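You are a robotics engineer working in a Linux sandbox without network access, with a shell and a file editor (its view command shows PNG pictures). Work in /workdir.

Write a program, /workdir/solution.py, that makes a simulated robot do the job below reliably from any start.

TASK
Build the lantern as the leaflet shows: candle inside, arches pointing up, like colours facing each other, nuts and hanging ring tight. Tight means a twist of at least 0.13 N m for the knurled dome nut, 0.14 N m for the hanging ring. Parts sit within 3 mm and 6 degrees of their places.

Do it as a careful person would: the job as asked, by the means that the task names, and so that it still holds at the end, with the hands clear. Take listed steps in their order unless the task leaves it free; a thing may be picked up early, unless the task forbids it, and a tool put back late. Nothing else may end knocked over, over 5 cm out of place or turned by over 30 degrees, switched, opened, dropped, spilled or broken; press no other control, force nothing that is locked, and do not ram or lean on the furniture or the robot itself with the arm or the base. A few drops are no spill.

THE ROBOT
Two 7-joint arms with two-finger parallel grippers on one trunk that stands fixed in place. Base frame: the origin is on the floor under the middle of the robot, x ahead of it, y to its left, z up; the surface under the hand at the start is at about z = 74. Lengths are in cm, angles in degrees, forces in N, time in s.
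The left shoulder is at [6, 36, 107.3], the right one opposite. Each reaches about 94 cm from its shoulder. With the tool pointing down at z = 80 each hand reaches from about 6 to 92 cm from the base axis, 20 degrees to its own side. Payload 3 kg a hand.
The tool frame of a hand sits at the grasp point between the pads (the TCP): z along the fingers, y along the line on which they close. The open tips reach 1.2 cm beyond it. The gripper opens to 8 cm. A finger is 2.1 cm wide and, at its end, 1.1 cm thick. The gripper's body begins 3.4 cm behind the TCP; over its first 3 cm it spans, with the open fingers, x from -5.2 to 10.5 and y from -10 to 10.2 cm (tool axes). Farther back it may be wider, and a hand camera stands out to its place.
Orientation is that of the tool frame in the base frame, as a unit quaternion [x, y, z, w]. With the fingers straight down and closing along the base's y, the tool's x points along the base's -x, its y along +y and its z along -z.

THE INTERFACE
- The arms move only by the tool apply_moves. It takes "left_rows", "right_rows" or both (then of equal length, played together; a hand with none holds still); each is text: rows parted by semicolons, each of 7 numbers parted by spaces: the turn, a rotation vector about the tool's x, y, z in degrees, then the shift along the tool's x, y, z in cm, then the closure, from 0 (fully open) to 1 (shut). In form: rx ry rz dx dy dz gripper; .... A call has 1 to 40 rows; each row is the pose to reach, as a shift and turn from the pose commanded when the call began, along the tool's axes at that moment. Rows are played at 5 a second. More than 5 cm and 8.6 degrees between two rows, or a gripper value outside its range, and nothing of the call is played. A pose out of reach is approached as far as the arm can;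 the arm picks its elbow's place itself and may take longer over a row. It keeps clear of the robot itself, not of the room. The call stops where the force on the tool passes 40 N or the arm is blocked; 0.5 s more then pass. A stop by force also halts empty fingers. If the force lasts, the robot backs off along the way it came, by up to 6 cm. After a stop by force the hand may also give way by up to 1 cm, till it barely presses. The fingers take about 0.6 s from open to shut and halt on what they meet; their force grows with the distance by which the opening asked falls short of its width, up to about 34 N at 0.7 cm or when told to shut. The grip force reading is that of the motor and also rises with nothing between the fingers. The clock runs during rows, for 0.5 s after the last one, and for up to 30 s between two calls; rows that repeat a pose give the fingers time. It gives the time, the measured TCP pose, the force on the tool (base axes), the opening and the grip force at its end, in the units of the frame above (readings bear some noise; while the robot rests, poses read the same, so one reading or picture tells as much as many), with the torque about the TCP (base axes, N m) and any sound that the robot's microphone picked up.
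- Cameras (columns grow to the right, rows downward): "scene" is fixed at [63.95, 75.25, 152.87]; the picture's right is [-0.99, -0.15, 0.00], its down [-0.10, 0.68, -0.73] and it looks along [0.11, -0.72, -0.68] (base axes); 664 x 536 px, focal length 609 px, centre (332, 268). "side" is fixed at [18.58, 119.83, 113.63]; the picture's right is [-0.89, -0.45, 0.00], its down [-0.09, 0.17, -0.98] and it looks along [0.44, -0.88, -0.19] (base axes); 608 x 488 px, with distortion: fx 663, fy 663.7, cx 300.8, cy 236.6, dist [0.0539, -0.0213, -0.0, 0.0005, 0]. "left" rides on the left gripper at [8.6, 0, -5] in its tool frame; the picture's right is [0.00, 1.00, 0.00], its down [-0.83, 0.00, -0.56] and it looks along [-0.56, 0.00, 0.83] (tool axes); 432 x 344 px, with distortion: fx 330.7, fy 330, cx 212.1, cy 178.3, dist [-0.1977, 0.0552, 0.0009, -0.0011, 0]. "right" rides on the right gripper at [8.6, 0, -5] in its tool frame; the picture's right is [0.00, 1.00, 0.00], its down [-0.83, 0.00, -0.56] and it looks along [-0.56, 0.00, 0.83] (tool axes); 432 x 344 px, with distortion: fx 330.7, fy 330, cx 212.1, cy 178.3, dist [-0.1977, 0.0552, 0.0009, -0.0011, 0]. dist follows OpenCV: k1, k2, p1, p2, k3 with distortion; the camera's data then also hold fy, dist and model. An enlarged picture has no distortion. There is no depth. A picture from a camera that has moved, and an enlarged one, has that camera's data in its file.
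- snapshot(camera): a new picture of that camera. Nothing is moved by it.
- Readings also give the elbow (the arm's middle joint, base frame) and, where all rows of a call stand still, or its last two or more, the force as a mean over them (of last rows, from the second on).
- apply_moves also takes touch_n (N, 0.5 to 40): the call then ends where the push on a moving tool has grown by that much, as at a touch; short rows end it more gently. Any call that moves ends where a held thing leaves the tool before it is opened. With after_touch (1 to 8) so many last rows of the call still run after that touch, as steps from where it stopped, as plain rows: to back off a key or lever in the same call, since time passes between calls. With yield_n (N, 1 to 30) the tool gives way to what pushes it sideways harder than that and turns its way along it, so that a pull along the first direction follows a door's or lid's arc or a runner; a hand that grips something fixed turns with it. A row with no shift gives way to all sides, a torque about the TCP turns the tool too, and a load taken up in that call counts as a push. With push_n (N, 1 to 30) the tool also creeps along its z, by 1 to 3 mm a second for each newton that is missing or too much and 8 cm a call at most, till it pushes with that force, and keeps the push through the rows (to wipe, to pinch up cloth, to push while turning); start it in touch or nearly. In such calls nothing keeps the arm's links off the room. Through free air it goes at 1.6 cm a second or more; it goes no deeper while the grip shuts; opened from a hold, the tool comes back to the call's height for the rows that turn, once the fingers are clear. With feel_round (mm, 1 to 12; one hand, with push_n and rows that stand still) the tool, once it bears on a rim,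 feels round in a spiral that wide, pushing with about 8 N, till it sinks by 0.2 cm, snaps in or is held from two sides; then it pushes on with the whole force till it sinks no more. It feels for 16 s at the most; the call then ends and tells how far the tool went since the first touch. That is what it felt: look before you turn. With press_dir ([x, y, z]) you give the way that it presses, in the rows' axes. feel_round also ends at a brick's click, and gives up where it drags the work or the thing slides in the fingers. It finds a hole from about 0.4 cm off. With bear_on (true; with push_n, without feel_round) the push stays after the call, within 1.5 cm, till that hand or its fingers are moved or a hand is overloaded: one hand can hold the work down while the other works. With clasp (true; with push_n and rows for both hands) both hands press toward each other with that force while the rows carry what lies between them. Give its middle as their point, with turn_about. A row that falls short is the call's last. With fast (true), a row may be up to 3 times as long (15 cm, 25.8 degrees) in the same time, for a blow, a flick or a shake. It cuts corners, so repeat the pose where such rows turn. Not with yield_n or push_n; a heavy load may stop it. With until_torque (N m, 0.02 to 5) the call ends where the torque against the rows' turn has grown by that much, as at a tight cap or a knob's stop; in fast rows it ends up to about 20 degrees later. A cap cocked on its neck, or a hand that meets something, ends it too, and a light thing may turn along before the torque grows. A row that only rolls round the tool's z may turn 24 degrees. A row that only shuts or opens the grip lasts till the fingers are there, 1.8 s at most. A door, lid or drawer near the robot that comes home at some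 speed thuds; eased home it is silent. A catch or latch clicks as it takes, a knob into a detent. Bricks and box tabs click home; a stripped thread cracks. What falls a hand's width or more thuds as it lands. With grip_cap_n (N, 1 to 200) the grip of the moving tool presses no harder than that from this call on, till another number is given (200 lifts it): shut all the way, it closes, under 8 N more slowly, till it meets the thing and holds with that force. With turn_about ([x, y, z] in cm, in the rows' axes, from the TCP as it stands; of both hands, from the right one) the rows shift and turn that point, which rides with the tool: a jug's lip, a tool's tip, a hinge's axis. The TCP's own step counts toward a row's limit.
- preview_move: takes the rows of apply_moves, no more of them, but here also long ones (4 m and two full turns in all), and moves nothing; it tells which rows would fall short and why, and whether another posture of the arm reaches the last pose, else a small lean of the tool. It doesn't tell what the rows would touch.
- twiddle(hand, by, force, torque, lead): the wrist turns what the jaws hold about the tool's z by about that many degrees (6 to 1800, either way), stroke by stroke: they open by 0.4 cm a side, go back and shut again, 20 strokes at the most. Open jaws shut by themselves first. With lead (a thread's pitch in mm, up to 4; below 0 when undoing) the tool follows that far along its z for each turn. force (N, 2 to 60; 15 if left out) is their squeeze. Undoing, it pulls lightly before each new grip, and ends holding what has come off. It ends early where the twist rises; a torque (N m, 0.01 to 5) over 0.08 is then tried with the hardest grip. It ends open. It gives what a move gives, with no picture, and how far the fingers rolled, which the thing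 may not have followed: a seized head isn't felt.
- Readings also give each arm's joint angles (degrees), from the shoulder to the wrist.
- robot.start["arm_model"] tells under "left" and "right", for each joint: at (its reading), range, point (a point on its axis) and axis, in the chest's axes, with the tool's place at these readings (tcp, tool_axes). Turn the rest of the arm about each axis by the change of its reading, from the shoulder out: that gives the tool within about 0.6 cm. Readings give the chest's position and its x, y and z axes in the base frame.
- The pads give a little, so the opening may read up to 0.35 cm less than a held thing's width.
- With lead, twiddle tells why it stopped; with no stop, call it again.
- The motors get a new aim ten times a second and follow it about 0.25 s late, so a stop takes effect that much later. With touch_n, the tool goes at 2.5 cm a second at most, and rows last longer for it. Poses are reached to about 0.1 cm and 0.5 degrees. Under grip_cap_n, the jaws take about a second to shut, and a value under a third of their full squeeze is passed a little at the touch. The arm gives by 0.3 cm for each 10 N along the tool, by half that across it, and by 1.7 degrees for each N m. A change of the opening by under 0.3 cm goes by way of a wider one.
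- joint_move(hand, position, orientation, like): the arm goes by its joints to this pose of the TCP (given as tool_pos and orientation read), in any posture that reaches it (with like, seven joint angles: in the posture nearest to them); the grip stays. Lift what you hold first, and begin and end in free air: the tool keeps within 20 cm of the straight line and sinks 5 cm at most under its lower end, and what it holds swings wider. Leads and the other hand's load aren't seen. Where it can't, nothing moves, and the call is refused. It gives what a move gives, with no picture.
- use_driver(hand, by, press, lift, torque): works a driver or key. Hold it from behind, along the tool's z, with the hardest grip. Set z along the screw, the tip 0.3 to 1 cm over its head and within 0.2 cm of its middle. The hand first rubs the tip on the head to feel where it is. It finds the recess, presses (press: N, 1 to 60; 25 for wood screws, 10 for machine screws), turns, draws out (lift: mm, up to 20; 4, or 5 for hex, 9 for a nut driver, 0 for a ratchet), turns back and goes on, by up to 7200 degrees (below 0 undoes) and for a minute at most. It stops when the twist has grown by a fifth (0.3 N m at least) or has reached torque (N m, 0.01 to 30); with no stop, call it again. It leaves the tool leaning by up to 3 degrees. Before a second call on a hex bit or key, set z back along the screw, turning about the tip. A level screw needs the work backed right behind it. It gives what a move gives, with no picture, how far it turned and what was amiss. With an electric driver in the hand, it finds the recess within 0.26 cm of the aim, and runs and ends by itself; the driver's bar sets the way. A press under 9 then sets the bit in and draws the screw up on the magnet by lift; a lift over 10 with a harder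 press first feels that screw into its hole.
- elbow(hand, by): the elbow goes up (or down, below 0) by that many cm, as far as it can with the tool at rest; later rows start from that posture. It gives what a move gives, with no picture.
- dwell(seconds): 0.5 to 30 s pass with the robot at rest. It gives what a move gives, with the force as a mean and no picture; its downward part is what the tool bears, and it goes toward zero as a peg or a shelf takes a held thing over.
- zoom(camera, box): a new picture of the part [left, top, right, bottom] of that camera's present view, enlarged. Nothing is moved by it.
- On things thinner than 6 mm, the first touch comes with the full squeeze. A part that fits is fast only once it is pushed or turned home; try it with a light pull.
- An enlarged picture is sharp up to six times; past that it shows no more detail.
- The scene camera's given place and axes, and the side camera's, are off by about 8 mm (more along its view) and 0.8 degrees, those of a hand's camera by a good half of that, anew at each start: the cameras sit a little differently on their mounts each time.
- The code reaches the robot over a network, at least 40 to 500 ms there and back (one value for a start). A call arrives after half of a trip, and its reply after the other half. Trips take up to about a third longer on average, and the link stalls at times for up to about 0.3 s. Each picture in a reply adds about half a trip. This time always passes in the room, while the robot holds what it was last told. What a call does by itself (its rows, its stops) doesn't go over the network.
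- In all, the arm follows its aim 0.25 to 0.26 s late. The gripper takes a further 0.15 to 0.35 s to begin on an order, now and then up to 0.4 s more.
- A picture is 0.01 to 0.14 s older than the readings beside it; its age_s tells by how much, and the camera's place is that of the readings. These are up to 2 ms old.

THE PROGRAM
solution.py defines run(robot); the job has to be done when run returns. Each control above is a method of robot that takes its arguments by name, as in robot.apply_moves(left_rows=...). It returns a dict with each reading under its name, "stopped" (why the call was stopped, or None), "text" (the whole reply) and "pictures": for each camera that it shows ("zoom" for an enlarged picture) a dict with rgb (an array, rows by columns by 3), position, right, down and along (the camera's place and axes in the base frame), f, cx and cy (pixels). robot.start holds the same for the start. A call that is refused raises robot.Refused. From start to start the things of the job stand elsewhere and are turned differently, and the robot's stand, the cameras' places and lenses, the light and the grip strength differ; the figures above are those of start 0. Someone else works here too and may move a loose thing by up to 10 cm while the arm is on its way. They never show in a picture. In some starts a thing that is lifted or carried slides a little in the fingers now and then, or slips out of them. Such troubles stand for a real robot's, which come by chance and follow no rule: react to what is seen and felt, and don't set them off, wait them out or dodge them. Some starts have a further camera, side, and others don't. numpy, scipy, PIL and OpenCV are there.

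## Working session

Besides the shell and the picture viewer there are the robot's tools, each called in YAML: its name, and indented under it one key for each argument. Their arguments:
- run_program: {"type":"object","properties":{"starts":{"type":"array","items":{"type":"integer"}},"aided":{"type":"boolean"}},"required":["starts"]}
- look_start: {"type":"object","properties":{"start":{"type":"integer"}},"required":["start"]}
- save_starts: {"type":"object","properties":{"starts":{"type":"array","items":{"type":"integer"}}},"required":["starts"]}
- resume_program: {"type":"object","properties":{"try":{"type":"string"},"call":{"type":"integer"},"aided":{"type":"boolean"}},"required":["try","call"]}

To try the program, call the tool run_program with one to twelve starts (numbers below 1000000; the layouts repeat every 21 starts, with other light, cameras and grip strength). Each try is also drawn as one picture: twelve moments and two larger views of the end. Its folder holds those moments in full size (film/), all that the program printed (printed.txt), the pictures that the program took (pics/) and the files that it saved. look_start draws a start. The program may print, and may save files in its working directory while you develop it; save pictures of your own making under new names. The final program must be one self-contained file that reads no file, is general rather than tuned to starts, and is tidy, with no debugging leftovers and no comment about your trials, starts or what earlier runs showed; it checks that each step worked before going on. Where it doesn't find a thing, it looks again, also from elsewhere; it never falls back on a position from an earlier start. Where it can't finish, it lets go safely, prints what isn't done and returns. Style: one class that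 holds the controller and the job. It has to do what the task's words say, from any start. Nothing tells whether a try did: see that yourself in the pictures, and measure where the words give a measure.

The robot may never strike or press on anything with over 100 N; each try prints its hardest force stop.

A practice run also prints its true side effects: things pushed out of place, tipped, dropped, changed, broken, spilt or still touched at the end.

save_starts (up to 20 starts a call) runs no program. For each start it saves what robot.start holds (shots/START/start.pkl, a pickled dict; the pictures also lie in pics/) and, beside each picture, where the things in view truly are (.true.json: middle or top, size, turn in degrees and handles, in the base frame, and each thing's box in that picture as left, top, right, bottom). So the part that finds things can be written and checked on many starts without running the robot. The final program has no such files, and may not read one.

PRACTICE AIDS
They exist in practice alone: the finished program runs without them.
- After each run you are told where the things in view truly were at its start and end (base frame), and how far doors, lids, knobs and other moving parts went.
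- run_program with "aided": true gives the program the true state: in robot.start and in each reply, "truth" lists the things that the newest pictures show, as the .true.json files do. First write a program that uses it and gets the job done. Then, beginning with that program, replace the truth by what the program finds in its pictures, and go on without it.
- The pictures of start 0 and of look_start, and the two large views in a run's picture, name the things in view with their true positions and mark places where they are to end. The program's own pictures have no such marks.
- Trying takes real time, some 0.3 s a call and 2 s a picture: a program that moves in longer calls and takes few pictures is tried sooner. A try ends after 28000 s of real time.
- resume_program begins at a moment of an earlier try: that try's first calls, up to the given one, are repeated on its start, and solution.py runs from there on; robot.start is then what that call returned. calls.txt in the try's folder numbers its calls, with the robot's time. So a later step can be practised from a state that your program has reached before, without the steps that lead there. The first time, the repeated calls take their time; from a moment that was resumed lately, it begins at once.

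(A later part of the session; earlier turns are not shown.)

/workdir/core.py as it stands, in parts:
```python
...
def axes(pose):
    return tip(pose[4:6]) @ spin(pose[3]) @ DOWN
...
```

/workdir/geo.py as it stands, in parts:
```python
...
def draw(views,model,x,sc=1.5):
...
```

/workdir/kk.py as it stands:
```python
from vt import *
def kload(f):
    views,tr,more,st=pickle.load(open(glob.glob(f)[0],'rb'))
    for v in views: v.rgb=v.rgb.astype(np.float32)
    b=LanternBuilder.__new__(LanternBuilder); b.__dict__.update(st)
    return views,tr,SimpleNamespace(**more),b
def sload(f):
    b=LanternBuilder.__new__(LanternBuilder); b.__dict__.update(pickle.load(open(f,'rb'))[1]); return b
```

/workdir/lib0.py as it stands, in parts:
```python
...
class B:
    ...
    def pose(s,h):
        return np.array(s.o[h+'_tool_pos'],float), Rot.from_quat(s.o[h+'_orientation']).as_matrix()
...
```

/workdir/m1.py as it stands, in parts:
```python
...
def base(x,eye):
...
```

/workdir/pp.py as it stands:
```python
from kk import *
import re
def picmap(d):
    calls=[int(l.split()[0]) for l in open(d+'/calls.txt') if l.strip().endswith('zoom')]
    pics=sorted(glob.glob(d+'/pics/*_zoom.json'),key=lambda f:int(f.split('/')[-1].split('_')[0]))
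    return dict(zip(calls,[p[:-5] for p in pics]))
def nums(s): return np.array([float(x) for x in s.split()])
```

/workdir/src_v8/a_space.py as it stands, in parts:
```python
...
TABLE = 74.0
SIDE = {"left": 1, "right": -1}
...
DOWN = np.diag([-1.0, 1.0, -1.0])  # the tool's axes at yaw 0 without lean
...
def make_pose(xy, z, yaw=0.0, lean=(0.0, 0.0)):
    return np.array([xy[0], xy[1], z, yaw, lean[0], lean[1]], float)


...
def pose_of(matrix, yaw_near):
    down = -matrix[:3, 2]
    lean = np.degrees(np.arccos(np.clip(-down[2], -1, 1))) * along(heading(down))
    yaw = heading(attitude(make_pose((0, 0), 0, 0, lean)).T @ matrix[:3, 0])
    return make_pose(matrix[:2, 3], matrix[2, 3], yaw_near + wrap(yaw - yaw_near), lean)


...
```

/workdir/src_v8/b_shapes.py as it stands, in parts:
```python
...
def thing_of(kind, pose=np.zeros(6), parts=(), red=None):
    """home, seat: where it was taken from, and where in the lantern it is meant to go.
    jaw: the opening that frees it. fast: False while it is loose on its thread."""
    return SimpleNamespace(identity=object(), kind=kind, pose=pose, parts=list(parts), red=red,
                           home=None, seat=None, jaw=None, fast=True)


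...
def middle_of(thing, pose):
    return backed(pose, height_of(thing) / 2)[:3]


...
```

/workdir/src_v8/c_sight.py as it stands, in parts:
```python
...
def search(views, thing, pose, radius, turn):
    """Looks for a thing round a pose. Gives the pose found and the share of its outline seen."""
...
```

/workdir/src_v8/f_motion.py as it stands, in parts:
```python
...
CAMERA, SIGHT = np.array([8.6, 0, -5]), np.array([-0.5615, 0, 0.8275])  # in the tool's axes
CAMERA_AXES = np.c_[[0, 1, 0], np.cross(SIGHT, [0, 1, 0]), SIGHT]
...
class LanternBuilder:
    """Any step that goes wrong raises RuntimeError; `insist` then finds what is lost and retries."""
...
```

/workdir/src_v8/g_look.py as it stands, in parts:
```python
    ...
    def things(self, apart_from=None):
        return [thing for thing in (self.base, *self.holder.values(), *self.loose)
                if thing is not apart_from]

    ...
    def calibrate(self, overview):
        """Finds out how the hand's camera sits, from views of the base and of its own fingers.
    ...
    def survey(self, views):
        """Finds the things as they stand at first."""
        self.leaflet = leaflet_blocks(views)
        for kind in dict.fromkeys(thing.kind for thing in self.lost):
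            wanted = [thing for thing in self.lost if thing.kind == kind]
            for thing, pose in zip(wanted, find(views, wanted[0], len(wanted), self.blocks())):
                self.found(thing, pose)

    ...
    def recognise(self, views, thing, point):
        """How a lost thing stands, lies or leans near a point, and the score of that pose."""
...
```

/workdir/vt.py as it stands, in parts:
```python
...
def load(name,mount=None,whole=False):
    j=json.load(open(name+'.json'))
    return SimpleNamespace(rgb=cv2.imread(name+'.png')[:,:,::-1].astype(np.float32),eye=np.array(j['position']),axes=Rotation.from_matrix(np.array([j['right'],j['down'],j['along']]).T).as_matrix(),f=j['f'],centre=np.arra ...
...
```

```bash
cd /workdir; cat src/b_*.py src/d_*.py
```

```text
# ---------------------------------------------------------------- the things
# A thing has a kind, a pose and parts: things that sit on it, with poses relative to it.
# Its solids are rows of [x, y, half length, half width, rounding, bottom, top].
# Its outline is an array of [point, tangent] pairs on the edges that show from a given eye.

PLATE, PILLAR, ROD_TIP, STUD_TIP = 1.6, 10.5, 13.3, 17.1  # heights in the lantern
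RODS = [np.array(xy) for xy in ((4.2, 4.2), (-4.2, 4.2), (-4.2, -4.2), (4.2, -4.2))]
PEGS = (-7.8, -2.6, 2.6, 7.8)
SLOTS = (-7.2, -2.4, 2.4, 7.2)


def kind_of(solids, period=0, core=None, width=None, grip=None, squeeze=200, rests=(0,)):
    """period: the turn after which it looks the same, 0 if round. core: radius and height of a
    disc that it covers. width, grip, squeeze: across the fingers, their height on it, their force.
    rests: the leans at which it can rest on the table."""
    return SimpleNamespace(solids=np.array(solids, float), period=period, core=core,
                           width=width, grip=grip, squeeze=squeeze, rests=rests)


KINDS = {
    "base": kind_of([[0, 0, 5.76, 5.76, 0, 0, PLATE]]
                    + [[*rod, 0, 0, 0.22, 0, ROD_TIP] for rod in RODS], 90, (4.0, PLATE)),
    "roof": kind_of([[0, 0, 5.57, 5.57, 0, 0, 0.3]] + [[0, 0, 0, 0, radius, 0, top] for radius, top in (
        (2.9, 1.2), (2.6, 1.9), (2.1, 2.6), (1.2, 4.2), (0.25, 5.0))], 90, (4.0, 0.3), 2.4, 3.9),
    "pillar board": kind_of([[0, 0, 11.0, 3.05, 0, 0, 1.4]]
                            + [[x, 0, 0, 0, 0.25, 0, 3.5] for x in PEGS], 180, (2.0, 1.4)),
    "panel rack": kind_of([[0, 0, 4.35, 9.55, 0, 0, 0.8], [0, 0, 4.35, 8.3, 0, 0, 3.0]],
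                          180, (3.0, 0.8)),
    "cup": kind_of([[0, 0, 0, 0, 2.1, 0, 2.05]], 0, (1.2, 2.0), 4.2, 2.65, 14, (0, 83, 180)),
    "candle": kind_of([[0, 0, 0, 0, 1.35, 0, 5.0]], 0, (0.8, 5.0), 2.7, 5.0, 16, (0, 90)),
    "ring": kind_of([[0, 0, 0.7, 0, 1.08, 0, 4.6]], 180, (0.2, 1.2), 0.56, 3.5, 200, (0, 104)),
    "nut": kind_of([[0, 0, 0, 0, 0.9, 0, 2.0]], 0, (0.3, 1.2), 1.8, 1.45, 200, (0, 88, 137)),
    "pillar": kind_of([[0, 0, 0.9, 0.9, 0, 0, PILLAR]], 90, None, 1.8, 9.0, 200, (0, 90)),
    "panel": kind_of([[0, 0, 3.65, 0.15, 0, 0, 10.4]], 180, None, 0.3, 9.0, 200, (90,)),
    "rod": kind_of([[0, 0, 0, 0, 0.22, 0, ROD_TIP]], 0, None, 0.43, 11.3),
}


def thing_of(kind, pose=np.zeros(6), parts=(), red=None):
    """home, seat: where it was taken from, and where in the lantern it is meant to go.
    jaw: the opening that frees it. fast: False while it is loose on its thread."""
    return SimpleNamespace(identity=object(), kind=kind, pose=pose, parts=list(parts), red=red,
                           home=None, seat=None, jaw=None, fast=True)


def solids(thing):
    rows = [KINDS[thing.kind].solids]
    for part in thing.parts:
        own = solids(part) + [*part.pose[:2], 0, 0, 0, part.pose[2], part.pose[2]]
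        rows.append(own[:, [0, 1, 3, 2, 4, 5, 6]] if abs(wrap(part.pose[3], 180)) > 45 else own)
    return np.vstack(rows)


def extent(thing):
    first = KINDS[thing.kind].solids[0]
    return norm(first[2:4]) + first[4]


def height_of(thing):
    return solids(thing)[:, 6].max()


def middle_of(thing, pose):
    return backed(pose, height_of(thing) / 2)[:3]


def on_dome(kind, pose):
    return kind == "nut" and norm(pose[4:]) > 110


def astray(thing):
    """Whether a thing has fallen over, or is a nut that has come to stand on the roof."""
    return fallen(thing.pose) or thing.kind == "nut" and thing.pose[2] > TABLE + PILLAR


def on_seat(thing, pose, seat):
    """Whether a measured pose is that of a seat. The pillars hide where a panel ends."""
    error = relative(seat, pose)
    return norm(error[:3] * [0.3 if thing.kind == "panel" else 1, 1, 1]) < 0.3 and norm(error[4:]) < 4


def line(start, end, count):
    way = np.subtract(end, start)
    edges = np.empty((count, 2, 3))
    edges[:, 0] = start + way * (np.arange(count)[:, None] + 0.5) / count
    edges[:, 1] = way / norm(way)
    return edges


def arc(centre, radius, count, middle=0.0, half=180.0):
    c, s = along(middle + half * ((2 * np.arange(count) + 1) / count - 1))
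    return np.stack([centre + radius * np.c_[c, s, 0 * c], np.c_[-s, c, 0 * c]], 1)


def flanks(xy, radius, low, high, eye, count):
    """The two sides of an upright cylinder, unless it is seen from nearly straight above."""
    offset = eye[:2] - xy
    if norm(offset) < radius + 0.1 * (eye[2] - high):
        return np.zeros((0, 2, 3))
    half = np.degrees(np.arccos(min(1.0, radius / norm(offset))))
    feet = [xy + radius * along(heading(offset) + side * half) for side in (1, -1)]
    return np.vstack([line([*foot, low], [*foot, high], count) for foot in feet])


def rim(radius, z, eye, count, facing):
    """The end of a cylinder: all of it if it faces the eye, else its near side."""
    return arc([0, 0, z], radius, *((count,) if facing else (count // 2, heading(eye), 60)))


def dome(centre, radius, eye, count):
    """The outline of the upper part of a ball."""
    way = (eye - centre) / norm(eye - centre)
    side = np.append(along(heading(way) - 90), 0)
    c, s = along(np.linspace(20, 160, count))[:, :, None]
    up = np.cross(side, way)
    return np.stack([centre + radius * (c * side + s * up), c * up - s * side], 1)


def oblong(half_x, half_y, z, count, corner):
    x, y = half_x - corner, half_y - corner
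    return np.vstack([line([s * half_x, -y, z], [s * half_x, y, z], count) for s in (1, -1)]
                     + [line([-x, s * half_y, z], [x, s * half_y, z], count) for s in (1, -1)])


def placed(edges, pose):
    edges = edges @ attitude(pose).T
    edges[:, 0] += pose[:3]
    return edges


def fourfold(edges):
    return np.vstack([placed(edges, make_pose((0, 0), 0, 90 * k)) for k in range(4)])


PILLAR_TOP = fourfold(np.vstack(
    [line([0.9, 0.3 * s, PILLAR], [0.9, 0.8 * s, PILLAR], 4) for s in (1, -1)]
    + [line([0.55, 0.215 * s, PILLAR], [0.85, 0.215 * s, PILLAR], 2) for s in (1, -1)]
    + [line([0.495, -0.15, PILLAR], [0.495, 0.15, PILLAR], 2)]))
PILLAR_SIDES = fourfold(np.vstack(
    [line([0.9, y, 0.3], [0.9, y, PILLAR - 0.3], 12) for y in (0.9, 0.215, -0.215)]
    + [line([0.9, 0.3 * s, 0], [0.9, 0.8 * s, 0], 7) for s in (1, -1)]))
PANEL_TOP = np.vstack([line([-3.5, 0.15 * s, 10.4], [3.5, 0.15 * s, 10.4], 14) for s in (1, -1)]
                      + [line([3.65 * s, -0.08, 10.4], [3.65 * s, 0.08, 10.4], 4) for s in (1, -1)])
PANEL_ENDS = np.vstack([line([x, y, 0.5], [x, y, 10.1], 20)
                        for x, y in product((3.65, -3.65), (0.15, -0.15))]
                       + [line([x, -0.08, 0.05], [x, 0.08, 0.05], 6) for x in (3.6, -3.6)])
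ARCH = [(0, 9.05), (1.7, 7.0), (2.0, 6.0), (2.0, 1.5), (0, 1.5)]
PANEL_FACE = np.vstack([line([s * x0, 0.16, z0], [s * x1, 0.16, z1], count) for s in (1, -1)
                        for (x0, z0), (x1, z1), count in zip(ARCH, ARCH[1:], (10, 2, 6, 6))]
                       + [line([-3.5, 0.15, 0], [3.5, 0.15, 0], 14)])


def own_edges(kind, eye, whole):
    """The edges of a kind; without `whole` just those that show where it stands among others."""
    middle, below = np.zeros(2), eye[2] < 0
    if kind == "base":
        return ([oblong(5.76, 5.76, PLATE, 24, 1.0), arc([0, 0, 2.0], 2.25, 16)]
                + [flanks(rod, 0.216, 4.0, 12.0, eye, 9) for rod in RODS]
                + [flanks(rod, 0.216, 12.5, 13.1, eye, 3) for rod in RODS])
    if kind == "roof":
        return [oblong(5.57, 5.57, 0.3, 24, 0.8), fourfold(arc([*RODS[0], 0.3], 0.305, 10 * whole))]
    if kind == "pillar board":
        return [oblong(11.0, 3.05, 1.4, 45, 0.2)]
    if kind == "panel rack":
        return [oblong(4.35, 9.55, 0.8, 24, 0.2)]
    if kind == "cup":
        return [rim(2.085, 2.06, eye, 48, eye[2] > 2), rim(1.82, 0.05, eye, 40 * whole, below)]
    if kind == "candle":
        return [rim(1.34, 4.98, eye, 32, eye[2] > 5), rim(1.34, 0.03, eye, 32 * whole, below),
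                flanks(middle, 1.34, 0.4 if whole else 2.4, 4.7, eye, 12 if whole else 8),
                flanks(middle, 0.07, 5.1, 5.6, eye, 5 * whole)]
    if kind == "pillar":
        return [PILLAR_TOP, PILLAR_SIDES][:1 + whole]
    if kind == "panel":
        face_on = whole and abs(eye[1]) > 0.3 * norm(eye - [0, 0, 5])
        return [PANEL_TOP, PANEL_ENDS, PANEL_FACE * [1, np.sign(eye[1]), 1]][:1 + whole + face_on]
    bore = arc([0, 0, 0], 0.32, 14 * int(eye[2] < -0.3 * norm(eye)))
    if kind == "nut":
        return [dome(np.array([0, 0, 1.02]), 0.87, eye, 16), rim(0.87, 1.08, eye, 24, False),
                flanks(middle, 0.87, 0.15, 1.0, eye, 6), rim(0.8, 0.03, eye, 24 * whole, below), bore]
    c, s = along(np.linspace(-40, 220, 22))  # the ring: both outlines of its hoop, and its foot
    points, tangents = np.c_[1.49 * c, 0 * c, 2.81 + 1.49 * s], np.c_[-s, 0 * c, c]
    normals = np.cross(tangents, points - eye)
    normals *= 0.28 / norm(normals, axis=1, keepdims=True)
    return [np.stack([points + side * normals, tangents], 1) for side in (1, -1)] + [
        rim(1.08, 0.05, eye, 28, below), bore]


@lru_cache
def hull(kind):
    """Points all over the surface of a kind."""
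    eyes = [np.append(99 * along(yaw), 2) for yaw in range(0, 360, 45)]
    points = np.vstack([edges for eye in eyes for edges in own_edges(kind, eye, True)])[:, 0]
    return points[np.unique(np.rint(points / 0.4), axis=0, return_index=True)[1]]


def resting(thing, lean, turn, roll=0):
    """The pose of a thing that touches the ground at a lean, from the spot under its middle."""
    pose = make_pose((0, 0), 0, turn + 90 + roll, lean * along(turn))
    if lean:
        pose[:3] = -np.append(middle_of(thing, pose)[:2], to_room(hull(thing.kind), pose)[:, 2].min())
    return pose


def postures(thing, propped=False):
    """The ways in which a thing may rest on the table, or lean on other things."""
    shape, poses = KINDS[thing.kind], []
    for lean in range(0, 91 if thing.kind == "pillar" else 181, 15) if propped else shape.rests:
        if lean % 180:
            turns = np.linspace(0, 360, int(4 + (22 if propped else 44) * along(lean)[1]), endpoint=False)
            rolls = range(0, (propped and shape.period) or 1, 15 if thing.kind == "panel" else 45)
        else:
            turns, rolls = np.arange(0, shape.period or 1, min(15, 40 / extent(thing))), [0]
        poses += [resting(thing, lean, turn, roll) for turn, roll in product(turns, rolls)]
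    return np.array(poses)


def unhidden(points, eye, rows):
    """Which points none of the box-shaped solids hides from the eye."""
    rows = rows[rows[:, 4] == 0]
    low = np.c_[rows[:, :2] - rows[:, 2:4], rows[:, 5]] + 0.06
    high = np.c_[rows[:, :2] + rows[:, 2:4], rows[:, 6]] - 0.06
    shares = (np.stack([low, high])[:, None] - points[:, None]) / (eye - points + 1e-9)[:, None]
    enter, leave = shares.min(0).max(2), shares.max(0).min(2)
    return ~((enter < leave) & (leave > 0)).any(1)


def outline(thing, eye, whole=False):
    edges = own_edges(thing.kind, eye, whole)
    edges += [placed(np.vstack(own_edges(part.kind, eye, False)), part.pose)
              for part in thing.parts if part.kind in ("pillar", "panel", "roof")]
    edges = np.vstack(edges)
    return edges[unhidden(edges[:, 0], eye, solids(thing))]


def against_table(view):
    """How much warmer and how much brighter than the table each pixel is."""
    pixels = project(view, grid(np.arange(58, 90), np.arange(-45, 45), TABLE))
    table = np.median(sample(view.rgb, pixels[None, in_picture(view, pixels)])[0], 0)
    ratio = np.log((cv2.GaussianBlur(view.rgb, (0, 0), 0.7) + 8) / (table + 8))
    return ratio[..., 0] - ratio[..., 2], ratio.mean(2)


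def leaflet_blocks(views):
    """The leaflet's sloping stand as a flight of blocks, from the large pale patch at the back."""
    places = grid(np.arange(80, 106, 0.5), np.arange(-60, 70, 3.0), TABLE)
    covered = np.zeros(len(places), bool)
    for view in views:
        pale = (against_table(view)[1] > 0.45) & (view.rgb.min(2) > 0.65 * view.rgb.max(2))
        mask = np.zeros(pale.shape, np.uint8)
        for patch in cv2.findContours(pale.astype(np.uint8), cv2.RETR_EXTERNAL,
                                      cv2.CHAIN_APPROX_SIMPLE)[0]:
            if patch[:, 0, 1].min() == 0 and cv2.contourArea(patch) > 100:
                cv2.fillConvexPoly(mask, cv2.convexHull(patch), 1)
        pixels = project(view, places)
        covered |= (sample(mask, pixels[None])[0] > 0) & in_picture(view, pixels)
    rows = [[places[covered & (places[:, 1] == y), 0].min() + back + 10, y, 0, 10.3, 1.7, 0,
             TABLE + 1.5 * back + 4] for y in set(places[covered, 1]) for back in range(0, 18, 3)]
    return np.array(rows).reshape(-1, 7)


def unexplained(view, blocks):
    """The pixels that show neither the bare table nor one of the blocks."""
    warmth, brightness = against_table(view)
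    mask = ((warmth > 0.3) | (brightness > 0.55)).astype(np.uint8)
    mask = cv2.morphologyEx(mask, cv2.MORPH_CLOSE, np.ones((3, 3), np.uint8))
    for x, y, yaw, half_x, half_y, rounding, top in blocks:
        ways = along(np.arange(22.5, 360, 45)).T
        border = np.sign(ways) * [half_x, half_y] + ways * (rounding + 0.4)
        corners = np.vstack([np.c_[border, np.full(8, z)] for z in (TABLE, top)])
        pixels = project(view, to_room(corners, make_pose((x, y), 0, yaw)))
        cv2.fillConvexPoly(mask, cv2.convexHull(np.rint(pixels).astype(np.int32)), 0)
    return mask


def occupied(views, places, heights):
    """Over which places something other than the table shows in all views, at one of the heights."""
    points = places + np.array([[[0, 0, height]] for height in heights])
    covered, shown = np.ones(points.shape[:2], bool), 0
    for view in views:
        warmth, brightness = against_table(view)
        mask = (warmth > 0.2) | (brightness > 0.5) | (brightness < -0.35)
        mask = cv2.dilate(mask.astype(np.uint8), np.ones((7, 7)))
        pixels = project(view, points)
        inside = in_picture(view, pixels)
        covered[inside] &= mask[tuple(pixels[inside, ::-1].astype(int).T)] > 0
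        shown = shown + inside
    return (covered & (shown > 1)).any(0)


def steep_pillars(views, thing, point, blocks):
    """Poses in which a pillar may lean steeply near a point. Its bright end is found first,
    and then which way it hangs from that."""
    def hanging(yaws, leans, pitch):
        return np.array([backed(make_pose((0, 0), 0, yaw, lean * along(turn)), -PILLAR)
                         for yaw, lean in product(yaws, leans) for turn in
                         np.linspace(0, 360, 1 + int(360 * along(lean)[1] / pitch), endpoint=False)])

    span, poses = np.arange(-12, 12, 0.3), []
    places = np.vstack([grid(point[0] + span, point[1] + span, TABLE + z) for z in np.arange(6, 14, 0.5)])
    places = places[occupied(views, places, [0])]
    places = places[distances(places, blocks) > 0.3]
    ends = [SimpleNamespace(**dict(vars(view), whole=False)) for view in views]
    for pose in likely_poses(ends, thing, places, hanging(range(0, 90, 15), (0, 25, 50), 25), 0.25, 5):
        near = backed(pose, PILLAR)[:3] + list(product((-0.15, 0.15), (-0.15, 0.15), (-0.3, 0, 0.3)))
        poses += likely_poses(views, thing, near, hanging([pose[3]], range(4, 65, 4), 4), 0.3, 2)
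    return poses


def find(views, thing, count, taken):
    """The likeliest poses of such a thing on the table, outside the blocks in `taken`."""
    shape = KINDS[thing.kind]
    radius, height = shape.core
    step = 0.4 if radius >= 2 else 0.2
    places = grid(np.arange(55, 98, step), np.arange(-55, 60, step), TABLE)
    covered, alone = np.zeros((2, len(places)))
    for view in views:
        mask, scale = unexplained(view, taken), pixels_per_cm(view, np.append(view.eye[:2], TABLE))
        span = np.arange(-int(scale * extent(thing)) - 12, int(scale * extent(thing)) + 13) / scale
        round_it = (abs(np.hypot(span, span[:, None]) - extent(thing) - 0.9) < 0.5).astype("f4")
        crowded = cv2.filter2D(mask.astype("f4"), -1, round_it / round_it.sum())
        pixels = project(view, places + [0, 0, height])
        inside = in_picture(view, pixels)
        at = tuple(pixels[inside, ::-1].astype(int).T)
        hit = cv2.distanceTransform(mask, cv2.DIST_L2, 5)[at] > radius * scale
        covered[inside] += hit
        alone[inside] += hit * (1 - crowded[at])
    alone = (alone / np.maximum(covered, 1))[covered > 0]
    places = places[covered > 0]
    yaws = np.arange(0, shape.period or 1, min(15, 30 / extent(thing)))
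    patches = np.unique(places[:, :2] // 20, axis=0, return_inverse=True)[1].ravel()
    scores, best_yaws = np.zeros((2, len(places)))
    for patch in set(patches):
        part = patches == patch
        table = scan(views, thing, places[part], upright(yaws), step)
        scores[part], best_yaws[part] = table.max(0), yaws[table.argmax(0)]
    scores *= alone ** (3 if thing.kind == "nut" else 0.7)  # the ring's foot looks like a nut
    results = []
    while len(results) < count and scores.max(initial=0) > 0.2:
        best = scores.argmax()
        results.append(make_pose(places[best], TABLE, best_yaws[best]))
        scores[norm(places - places[best], axis=1) < extent(thing) + 1.2] = 0
    return results
```

```bash
cd /workdir; cat src/a_*.py; python3 - <<'E'
from pp import *
pm=picmap('runs/035_start108')
print(sorted(pm)[:30])
print(open(pm[424]+'.json').read()[:900])
E
cat dev_tail.py | head -150
```

```text
"""Builds the lantern with two arms, guided by their hand cameras and by touch.

Lengths are in cm, angles in degrees. A pose is [x, y, z, yaw, lean x, lean y]: a turn about
the vertical and then a lean that swings the lower end towards (lean x, lean y). A hand's pose
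is that of its grasp point, a thing's pose that of the middle of its foot.
"""
from functools import lru_cache
from itertools import chain, islice, product
from types import SimpleNamespace

import cv2
import numpy as np
from numpy.linalg import inv, norm
from scipy.ndimage import gaussian_filter1d
from scipy.optimize import least_squares
from scipy.spatial.transform import Rotation

TABLE = 74.0
SIDE = {"left": 1, "right": -1}
OTHER = {"left": "right", "right": "left"}
DOWN = np.diag([-1.0, 1.0, -1.0])  # the tool's axes at yaw 0 without lean


# ---------------------------------------------------------------- poses

def along(yaw):
    return np.array([np.cos(np.radians(yaw)), np.sin(np.radians(yaw))])


def heading(vector):
    return float(np.degrees(np.arctan2(vector[1], vector[0])))


def wrap(angle, period=360):
    return (angle + period / 2) % period - period / 2


def make_pose(xy, z, yaw=0.0, lean=(0.0, 0.0)):
    return np.array([xy[0], xy[1], z, yaw, lean[0], lean[1]], float)


def at_height(pose, z):
    return make_pose(pose, z, pose[3], pose[4:])


def attitude(pose):
    c, s = along(pose[3])
    tilt = cv2.Rodrigues(np.radians([pose[5], -pose[4], 0.0]))[0]
    return tilt @ [[c, -s, 0], [s, c, 0], [0, 0, 1]]


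def frame(pose):
    matrix = np.eye(4)
    matrix[:3, :3], matrix[:3, 3] = attitude(pose), pose[:3]
    return matrix


def pose_of(matrix, yaw_near):
    down = -matrix[:3, 2]
    lean = np.degrees(np.arccos(np.clip(-down[2], -1, 1))) * along(heading(down))
    yaw = heading(attitude(make_pose((0, 0), 0, 0, lean)).T @ matrix[:3, 0])
    return make_pose(matrix[:2, 3], matrix[2, 3], yaw_near + wrap(yaw - yaw_near), lean)


def compose(outer, inner):
    """The pose that `inner`, given relative to `outer`, has in the room."""
    return pose_of(frame(outer) @ frame(inner), outer[3] + inner[3])


def relative(outer, pose):
    return pose_of(inv(frame(outer)) @ frame(pose), pose[3] - outer[3])


def to_room(points, pose):
    return pose[:3] + points @ attitude(pose).T


def to_own(points, pose):
    return (points - pose[:3]) @ attitude(pose)


def backed(pose, distance):
    """The pose moved up along its own axis."""
    return np.r_[to_room(np.array([0, 0, distance]), pose), pose[3:]]


def fallen(pose):
    return norm(pose[4:]) > 2


def lying(pose):
    return norm(pose[4:]) > 25


[4, 6, 8, 10, 12, 16, 18, 20, 22, 24, 28, 30, 46, 48, 69, 71, 74, 76, 78, 80, 94, 96, 98, 100, 102, 104, 106, 123, 131, 141]
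{"position": [72.67, 16.35, 105.83], "right": [-0.8982, 0.4395, -0.0064], "down": [0.3602, 0.7442, 0.5623], "along": [0.252, 0.5028, -0.8268], "f": 282.4, "cx": 210.5, "cy": 178.9, "age_s": 0.084}


# ================================================================ DEV
import pickle, time, traceback, os
np.set_printoptions(precision=2, suppress=True, linewidth=200)
LOG = open('log.txt', 'a')
G = SimpleNamespace(n=CFG.get('call', 0), t=0, depth=0, b=None, pics=0, truth=[], worst=0)
def log(*a):
    print('%4d %4.0f %s' % (G.n, G.t, ' ' * G.depth), *a, file=LOG, flush=True)
class Stop(Exception): pass
class Proxy:
    def __init__(s, r): s.r = r; s.start = r.start; s.Refused = r.Refused
    def __getattr__(s, name):
        def call(**kw):
            if G.n > CFG.get('maxn', 2500) or G.t > CFG.get('maxt', 3000): raise Stop('call guard')
            o = getattr(s.r, name)(**kw); G.n += 1; G.t = o.get('time_s', G.t)
            if o.get('truth'): G.truth = o['truth']
            if name == 'apply_moves':
                q = o[G.b.hand + '_joint angles']
                if abs(q[0]) > 70: log('joints', G.b.hand, q, o[G.b.hand + '_tool_pos'])
                h = G.b.hand
                extra = [l for l in o['text'].split('\n') if not l.startswith(('left_', 'right_', 'chest', 'time_s', 'left joints', 'right joints'))]
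                if extra or CFG.get('all'):
                    log('.', h[0], np.array(o[h + '_tool_pos']), 'F', o[h + '_ft_force'], 'T', o[h + '_wrist_torque'][2], 'w', o[h + '_width'], {k: v for k, v in kw.items() if 'rows' not in k and k != 'press_dir'}, *[e[:150] for e in extra])
            return o
        return call
def short(a):
    if isinstance(a, SimpleNamespace): return getattr(a, 'kind', 'view')
    if isinstance(a, np.ndarray): return str(a) if a.size <= 7 else 'arr'
    if isinstance(a, (list, tuple)): return '[%s]' % ' '.join(short(x) for x in a[:4])
    if isinstance(a, dict): return 'both'
    if callable(a): return 'fn'
    return '%.2f' % a if isinstance(a, float) else str(a)
def wrapm(name, after=None, show=True):
    f = getattr(LanternBuilder, name)
    def g(self, *a, **k):
        if show: log(name, self.hand[0], *[short(x) for x in a])
        G.depth += 1
        try: r = f(self, *a, **k)
        except RuntimeError as e:
            if not getattr(e, 'said', 0): log('!!', name, e); e.said = 1
            raise
        finally: G.depth -= 1
        if after: after(self, r, *a)
        return r
    setattr(LanternBuilder, name, g)
NAMES = dict(base='lantern base', roof='roof', cup='cup', candle='candle', ring='ring', nut='nut', pillar='grooved', panel='glazed')
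def truth_near(kind, point):
    c = [t for t in G.truth if NAMES.get(kind, '??') in t['name'] and (kind != 'candle' or 'cup' not in t['name'])]
    return min(c, key=lambda t: norm(np.array(t['centre']) - point[:3])) if c else None
def true_of(thing, pose):
    mid = middle_of(thing, pose); t = truth_near(thing.kind, mid)
    if not t: return ''
    return 'true d=%s z=%s dyaw=%.0f tilt=%s' % (np.array(t['centre'][:2]) - mid[:2], t['foot_top_z'][0], wrap(t['yaw'] - pose[3], KINDS[thing.kind].period or 360), t.get('tilt'))
def overlay(views, thing, pose, tag):
    ims = []
    for v in views:
        im = v.rgb[:, :, ::-1].astype(np.uint8).copy()
        for p in project(v, placed(seen_outline(v, thing, pose), pose)[:, 0]):
            if abs(p).max() < 1e4: cv2.circle(im, (int(round(p[0])), int(round(p[1]))), 0, (255, 0, 255), -1)
        ims.append(cv2.resize(im, (int(im.shape[1] * 440 / im.shape[0]), 440)) if im.shape[0] != 440 else im)
    cv2.imwrite('o%04d_%s.jpg' % (G.n, tag.replace(' ', '')), np.hstack(ims))
def keep(views, tag, **more):
    pickle.dump(([SimpleNamespace(**dict(vars(v), fields={}, rgb=v.rgb.astype(np.uint8))) for v in views], G.truth, more,
                 {k: v for k, v in G.b.__dict__.items() if k not in ('robot', 'now', 'troubles')}), open('k%04d_%s.pkl' % (G.n, tag), 'wb'))
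_search, _fit = search, fit
def search(views, thing, pose, radius, turn):
    r = _search(views, thing, pose, radius, turn)
    if len(views) > 1 or thing.kind != 'base' or radius < .5:
        log('~', thing.kind, r[0][:4], 'moved', (r[0] - pose)[[0, 1, 3]], 'seen %.2f' % r[1], true_of(thing, r[0]))
        if r[1] < CFG.get('draw', 0.62) or (thing.kind in ('nut', 'ring', 'roof') and r[0][2] > 80):
            overlay(views, thing, r[0], thing.kind)
            if r[0][2] > 80 or r[1] < .5: keep(views, thing.kind.replace(' ', ''), thing=thing, pose=r[0])
    return r
def fit(views, thing, guess, spread, reach=0.25, landmarks=()):
    r = _fit(views, thing, guess, spread, reach, landmarks)
    if landmarks: log('~ mount', r[2], 'seen %.2f' % r[1])
    elif G.b.held is thing: G.heldfits.append((r, views))
    return r
G.heldfits = []
def after_inspect(b, r, *a):
    (pose, seen, _), views = max(G.heldfits, key=lambda x: x[0][1] + 0.05 * x[0][0][2]); G.heldfits = []
    log('~ held', b.held.kind, b.held.pose, 'moved', pose[[0, 1, 2, 4, 5]], 'seen %.2f' % seen, true_of(b.held, b.foot()))
    if seen < CFG.get('draw', 0.62) or a: overlay(views, b.held, pose, 'held' + b.held.kind); keep(views, 'held' + b.held.kind, thing=b.held, pose=pose)
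def after_show(b, r):
    (pose, seen, _), views = max(G.heldfits, key=lambda x: x[0][1]); G.heldfits = []
    log('~ shown', b.held.kind, b.held.pose, 'seen %.2f' % seen, true_of(b.held, b.foot())); overlay(views, b.held, pose, 'shown'); keep(views, 'shown', thing=b.held, pose=pose)
def after_recognise(b, r, views, thing, point):
    r, seen = r
    log('~ recognised', thing.kind, r, 'seen %.2f' % seen, '' if r is None else true_of(thing, r), truth_near(thing.kind, point))
    keep(views, 'hunt' + thing.kind.replace(' ', ''), thing=thing, point=point, pose=r)
    if r is not None: overlay(views, thing, r, 'hunt' + thing.kind)
def after_locate(b, thing):
    log(' located', thing.kind, thing.pose, true_of(thing, thing.pose))
    if fallen(thing.pose): overlay(G.views[-2:], thing, thing.pose, 'loc' + thing.kind); keep(G.views[-2:], 'loc' + thing.kind, thing=thing, pose=thing.pose)
G.views = []
def after_look(b, r, *a): G.views = G.views[-2:] + [r]
wrapm('look', after_look, False)
def after_turn(b, r, axis, *legs):
    t = truth_near('nut' if len(b.fitted('ring')) == 0 else 'ring', b.measured()) or {}
    base = truth_near('base', b.base.pose) or {}
    log(' turn', r, b.measured()[:4], 'w', b.now[b.hand + '_width'], b.now[b.hand + '_finger_force'], 'F', b.now[b.hand + '_ft_force'], 'T', b.now[b.hand + '_wrist_torque'][2], '|', t.get('centre'), t.get('yaw'), t.get('foot_top_z'), '|', base.get('centre'), base.get('yaw'))
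for m in 'fit_inside make_handy fit_pillar fit_panel fit_roof fit_nut fit_ring relocate pull_base hunt feel_way_in set_aside hand_over slide shift_lantern haul show_held'.split(): wrapm(m)
wrapm('grip', lambda b, r, thing, g: log(' gripped', r, b.measured(), 'w', b.now[b.hand + '_width'], b.now[b.hand + '_finger_force'], 'offset', g.offset))
wrapm('hover', lambda b, r, target, *a: log(' hover tool', r, 'foot miss', (b.foot() - target)[:3], b.foot()[4:]), False)
wrapm('let_go', lambda b, r: log(' let go', r.kind, r.pose), False)
wrapm('survey', lambda b, r, v: log(' missing', [t.kind for t in b.lost], 'base', b.base.pose[[0, 1, 3]], *['%s%s' % (t.kind, t.pose[:2]) for t in b.loose]), False)
wrapm('check_holder', lambda b, r, kind: log(' holder', [bool(p.red) for p in r]), False)
wrapm('locate', lambda b, r, thing, yaw: after_locate(b, thing), False)
wrapm('inspect_held', after_inspect, False); wrapm('show_held', after_show, False)
wrapm('recognise', after_recognise, False)
wrapm('turn', after_turn, False)
_pull = LanternBuilder.withstands_pull
def pull(self):
    pose = self.aim[self.hand]; r = _pull(self); log(' PULL', self.held.kind, r)
    if CFG.get('nopull') and not r: self.move(pose, step=.1, touch_n=4); return True
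    return r
LanternBuilder.withstands_pull = pull
for m in 'confirm slide_in start_thread pick measure_lantern travel rise fetch take calibrate recover begin'.split(): wrapm(m, None, False)
_play = LanternBuilder.play
G.count = {}; G.armed = G.radius = None; G.last = None
def play(self, steps, **o):
    t = self.held
    if t is not None and t is not G.last and 'chaos' in CFG:
        G.last = t; n = G.count[t.kind] = G.count.get(t.kind, 0) + 1; G.armed = G.plan.get((t.kind, n))
        late = G.count[t.kind, 'l'] = G.count.get((t.kind, 'l'), 0) + (t.kind not in ('nut', 'ring') or bool(self.fitted('roof')))
        G.radius = G.plan.get((t.kind, 'r', late))
        if (t.kind, 'x', n) in G.plan: t.pose = t.pose + [G.plan[t.kind, 'x', n], 0, 0, 0, 0, 0]; log('CHAOS offset', t.pose)
    if t is None: G.last = G.armed = G.radius = None
    if t is not None and G.radius and not o:
        near = [k for k, (p, _) in enumerate(steps) if norm(p[:2] - self.base.pose[:2]) < G.radius]
        if near:
            k = near[0]; G.radius = None
            _play(self, steps[:k + 1] + [(steps[k][0], t.jaw)] * 4)
            log('CHAOS drop', t.kind, self.foot()); self.lose(t, 'was dropped for a test')
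    if G.armed is not None and not o:
        if G.armed < len(steps):
            k = G.armed; G.armed = None; rest = steps[k:k + 2]
            _play(self, steps[:k] + [(p, t.jaw) for p, _ in rest + rest[-1:] * 3])
            log('CHAOS drop', t.kind, self.foot()); self.lose(t, 'was dropped for a test')
        G.armed -= len(steps)
    return _play(self, steps, **o)
LanternBuilder.play = play
_insist = LanternBuilder.insist
def insist(self, step, *a):
    if G.step >= CFG.get('stop', 99): raise Stop('stage end')
    t0 = time.process_time()
    r = _insist(self, step, *a); G.step += 1
    log('== step %d done' % G.step, r, 'cpu %.0f' % (time.process_time() - t0))
    pickle.dump((G.n, {k: v for k, v in self.__dict__.items() if k not in ('robot', 'now', 'troubles')}), open('state%02d.pkl' % G.step, 'wb'))
```

```bash
cd /workdir; export OMP_NUM_THREADS=1; cat > off.py <<'E'
from pp import *
import os
def view_of(pm,c,mount):
    v=load(pm[c],mount); A=v.axes@CAMERA_AXES.T
    M=np.eye(4); M[:3,:3]=A@DOWN; M[:3,3]=v.eye-A@CAMERA
    v.tool=pose_of(M,0); return v
class R:
    Refused=KeyError
    start={h+k:v for h in SIDE for k,v in (('_tool_pos',[60,0,100]),('_orientation',[0,1,0,0]),('_joint angles',[0]*7))}
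def builder(d):
    d=glob.glob('runs/'+d+'*')[0]; pm=picmap(d); f='v/off_%s.pkl'%os.path.basename(d)
    b=LanternBuilder(R)
    if os.path.exists(f):
        b.__dict__.update(pickle.load(open(f,'rb'))); return b,pm
    calls=sorted(pm); over=[]
    for hand,cs in (('left',calls[:5]),('right',calls[5:10])):
        b.hand=hand; vs=[view_of(pm,c,b.mount[hand]) for c in cs]; it=iter(vs[1:])
        b.look=lambda *a,**k: next(it); b.calibrate(vs[0]); over.append(vs[0]); print(hand,b.mount[hand])
    del b.look
    b.survey(over)
    pickle.dump({k:v for k,v in b.__dict__.items() if k not in ('robot','troubles')},open(f,'wb'))
    return b,pm
E
cat > t51.py <<'E'
from off import *
b,pm=builder('035_start108')
print([(t.kind,t.pose[[0,1,3]]) for t in b.things()],b.lost)
E
python3 t51.py
```

```text
left [-0.19 -0.15 -0.33 -0.54 -0.1   0.03  0.06]
right [ 0.34  0.1   0.61 -0.19  0.07  0.15  0.13]
[('base', array([73.4 ,  1.4 ,  3.68])), ('pillar board', array([ 84.6 , -26.6 ,  55.19])), ('panel rack', array([82.2 , 27.  ,  5.72])), ('roof', array([ 63.  , -33.  ,  76.17])), ('cup', array([60.6,  2. ,  0. ])), ('candle', array([82.6, 10.6,  0. ])), ('nut', array([ 68.8, -20.8,   0. ])), ('nut', array([ 75., -12.,   0.])), ('nut', array([ 57.2, -16.2,   0. ])), ('nut', array([80.8, -8.4,  0. ])), ('ring', array([83.,  3., 90.]))] []
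```

```bash
cd /workdir; export OMP_NUM_THREADS=1; cat > t51.py <<'E'
from off import *
b,pm=builder('035_start108')
m=b.mount['left']; rack=b.holder['panel']
rack.parts=rack.parts[:3]
v=view_of(pm,412,m); print(search([v],rack,rack.pose,2.4,8))
rack.parts=rack.parts[:2]
vs=[view_of(pm,c,m) for c in (424,426,428)]
p,s=search(vs,rack,rack.pose,2.4,8); print(p,s)
cv2.imwrite('v.jpg',np.vstack([np.hstack([draw(v,[rack],1.6)[:540,:520] for v in vs]),np.hstack([draw(v,[thing_of('panel rack',p,rack.parts)],1.6)[:540,:520] for v in vs])]))
E
python3 t51.py
```

```text
(array([82.63, 27.29, 74.  ,  6.21,  0.  ,  0.  ]), np.float64(0.5514705882352942))
[82.66 26.58 74.    5.82  0.    0.  ] 0.5809768637532133
```

View /workdir/v.jpg

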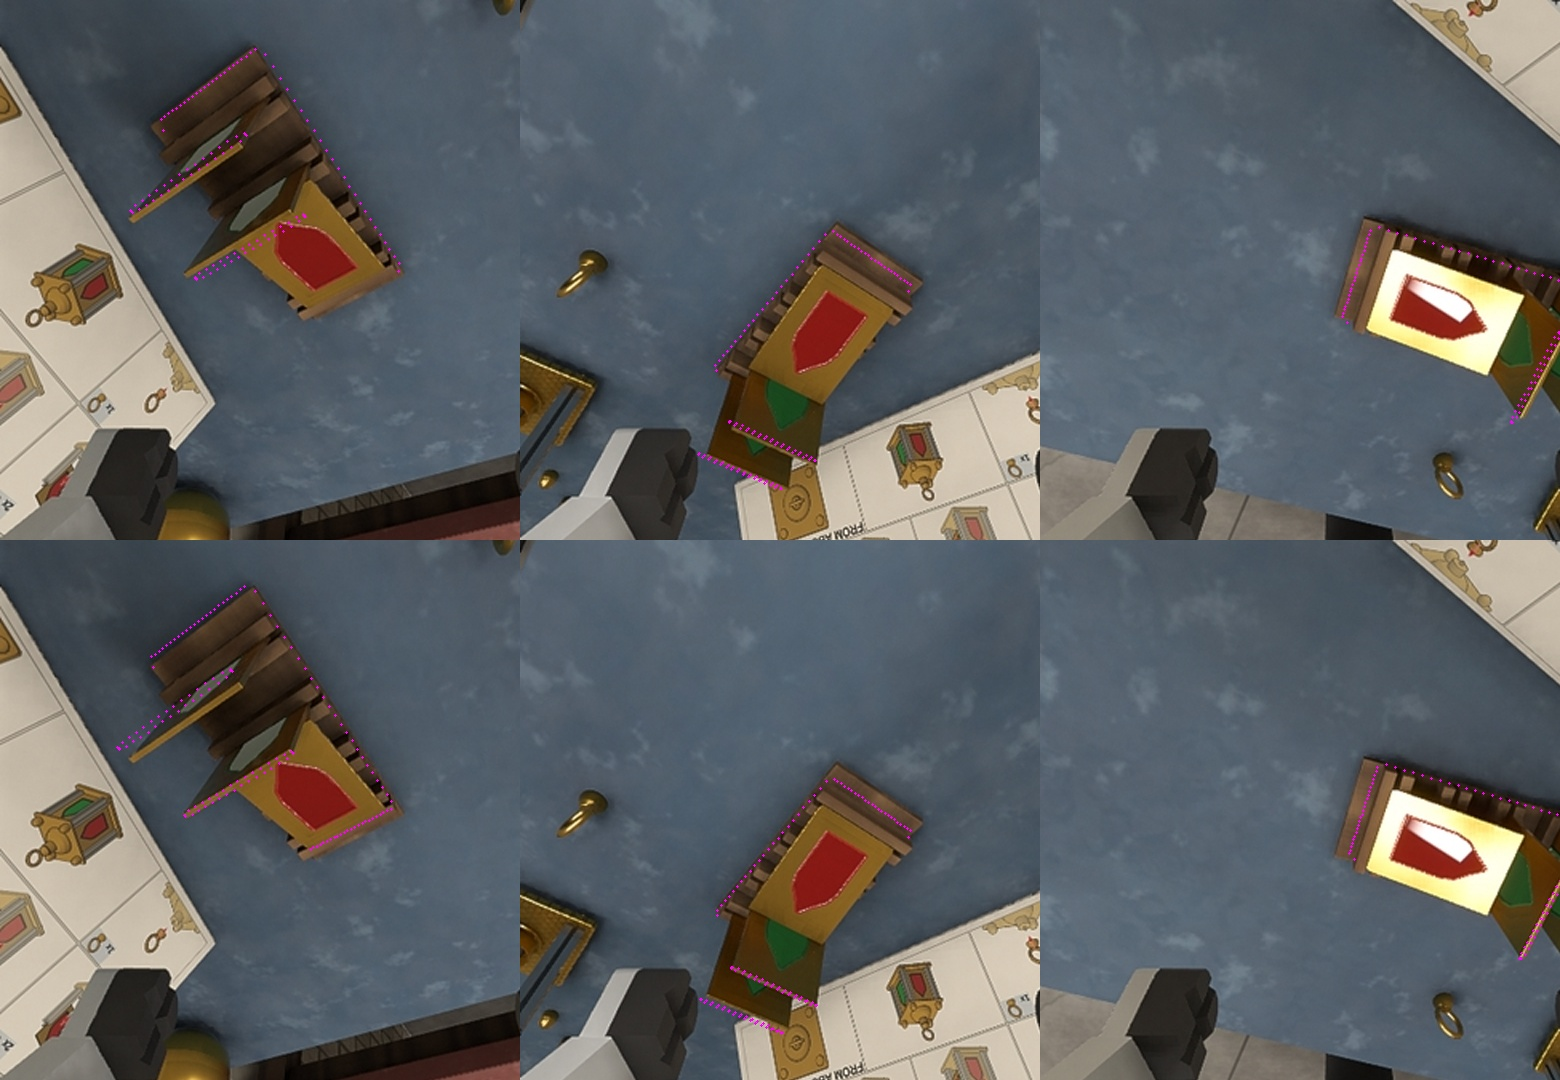

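```bash
cd /workdir; export OMP_NUM_THREADS=1; cat > t51.py <<'E'
from off import *
b,pm=builder('035_start108')
m=b.mount['left']; rack=b.holder['panel']
for c in (424,426,428,435,437,439,441,443,450,452,454):
    v=view_of(pm,c,m); ray=v.axes@np.r_[(np.array(v.rgb.shape[1::-1])/2-v.centre)/v.f,1]
    print(c,v.eye,v.tool,(v.eye+ray*(76-v.eye[2])/ray[2]),v.f)
rack.pose=make_pose((82.6,27.2),TABLE,6); rack.parts=rack.parts[:2]
b.loose=[t for t in b.loose if t.kind not in('cup','candle')]
b.base.pose=make_pose((68,-2),TABLE,3)
thing=thing_of('panel',make_pose((82,29.6),84,6)); thing.home=make_pose((82.35,29.6),74.8,6); b.lost=[thing]
for cs in ((424,426,428),(439,441,443)):
  vs=[view_of(pm,c,m) for c in cs]
  for v in vs: v.whole,v.others=True,b.things(thing)
  t0=time.time(); p,s=b.recognise(vs,thing,np.array([82,29.6,76])); print(p,s,middle_of(thing,p),time.time()-t0)
  cv2.imwrite('v%d.jpg'%cs[0],np.hstack([draw(v,[thing_of('panel',p)],1.2) for v in vs]))
cv2.imwrite('v.jpg',np.vstack([cv2.imread('v%d.jpg'%c) for c in (424,439)]))
E
python3 t51.py; rm -f v424.jpg v439.jpg
```

```text
424 [ 72.67  16.35 105.83] [ 76.48  24.07 100.84  63.92   0.11  -0.03] [80.65 33.78 76.  ] 282.4
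426 [ 67.66  49.22 105.74] [ 73.62  43.02 100.75 -46.02  -0.    -0.  ] [81.35 35.91 76.  ] 282.4
428 [ 93.43  42.9  108.98] [  86.81   39.37  102.45 -155.85   12.14   -0.09] [82.85 34.34 76.  ] 282.4
435 [53.6  29.95 94.81] [61.78 32.61 89.82 18.    0.   -0.  ] [65.5  33.98 76.  ] 544.0
437 [59.97 45.42 94.78] [ 63.99  37.83  89.76 -62.08  -0.     0.  ] [65.97 34.5  76.  ] 543.6
439 [ 56.74  15.84 105.7 ] [ 60.67  23.51 100.73  62.91   0.     0.  ] [64.88 33.22 76.  ] 282.4
441 [ 52.23  48.75 105.73] [ 58.11  42.47 100.73 -46.83  -0.    -0.  ] [65.76 35.28 76.  ] 282.4
443 [ 84.71  41.87 105.81] [  76.77   38.52  100.83 -157.     -0.      0.  ] [67.25 33.82 76.  ] 282.4
450 [53.54 29.91 94.64] [61.74 32.58 89.69 17.99  0.    0.  ] [65.49 33.97 76.  ] 541.3
452 [59.89 45.45 94.83] [ 63.91  37.85  89.83 -62.18   0.     0.  ] [65.95 34.54 76.  ] 543.8
454 [ 56.69  15.79 105.67] [ 60.61  23.49 100.74  63.06   0.19   0.22] [64.89 33.32 76.  ] 282.4
[ 81.42  34.6   76.7  186.61  -8.26  72.93] 0.6927044578526158 [81.98 29.65 78.18] 9.964780330657959
[ 80.98  34.65  76.35 186.86  -8.39  69.79] 0.6281307890540675 [81.57 29.79 78.1 ] 42.429378271102905
```

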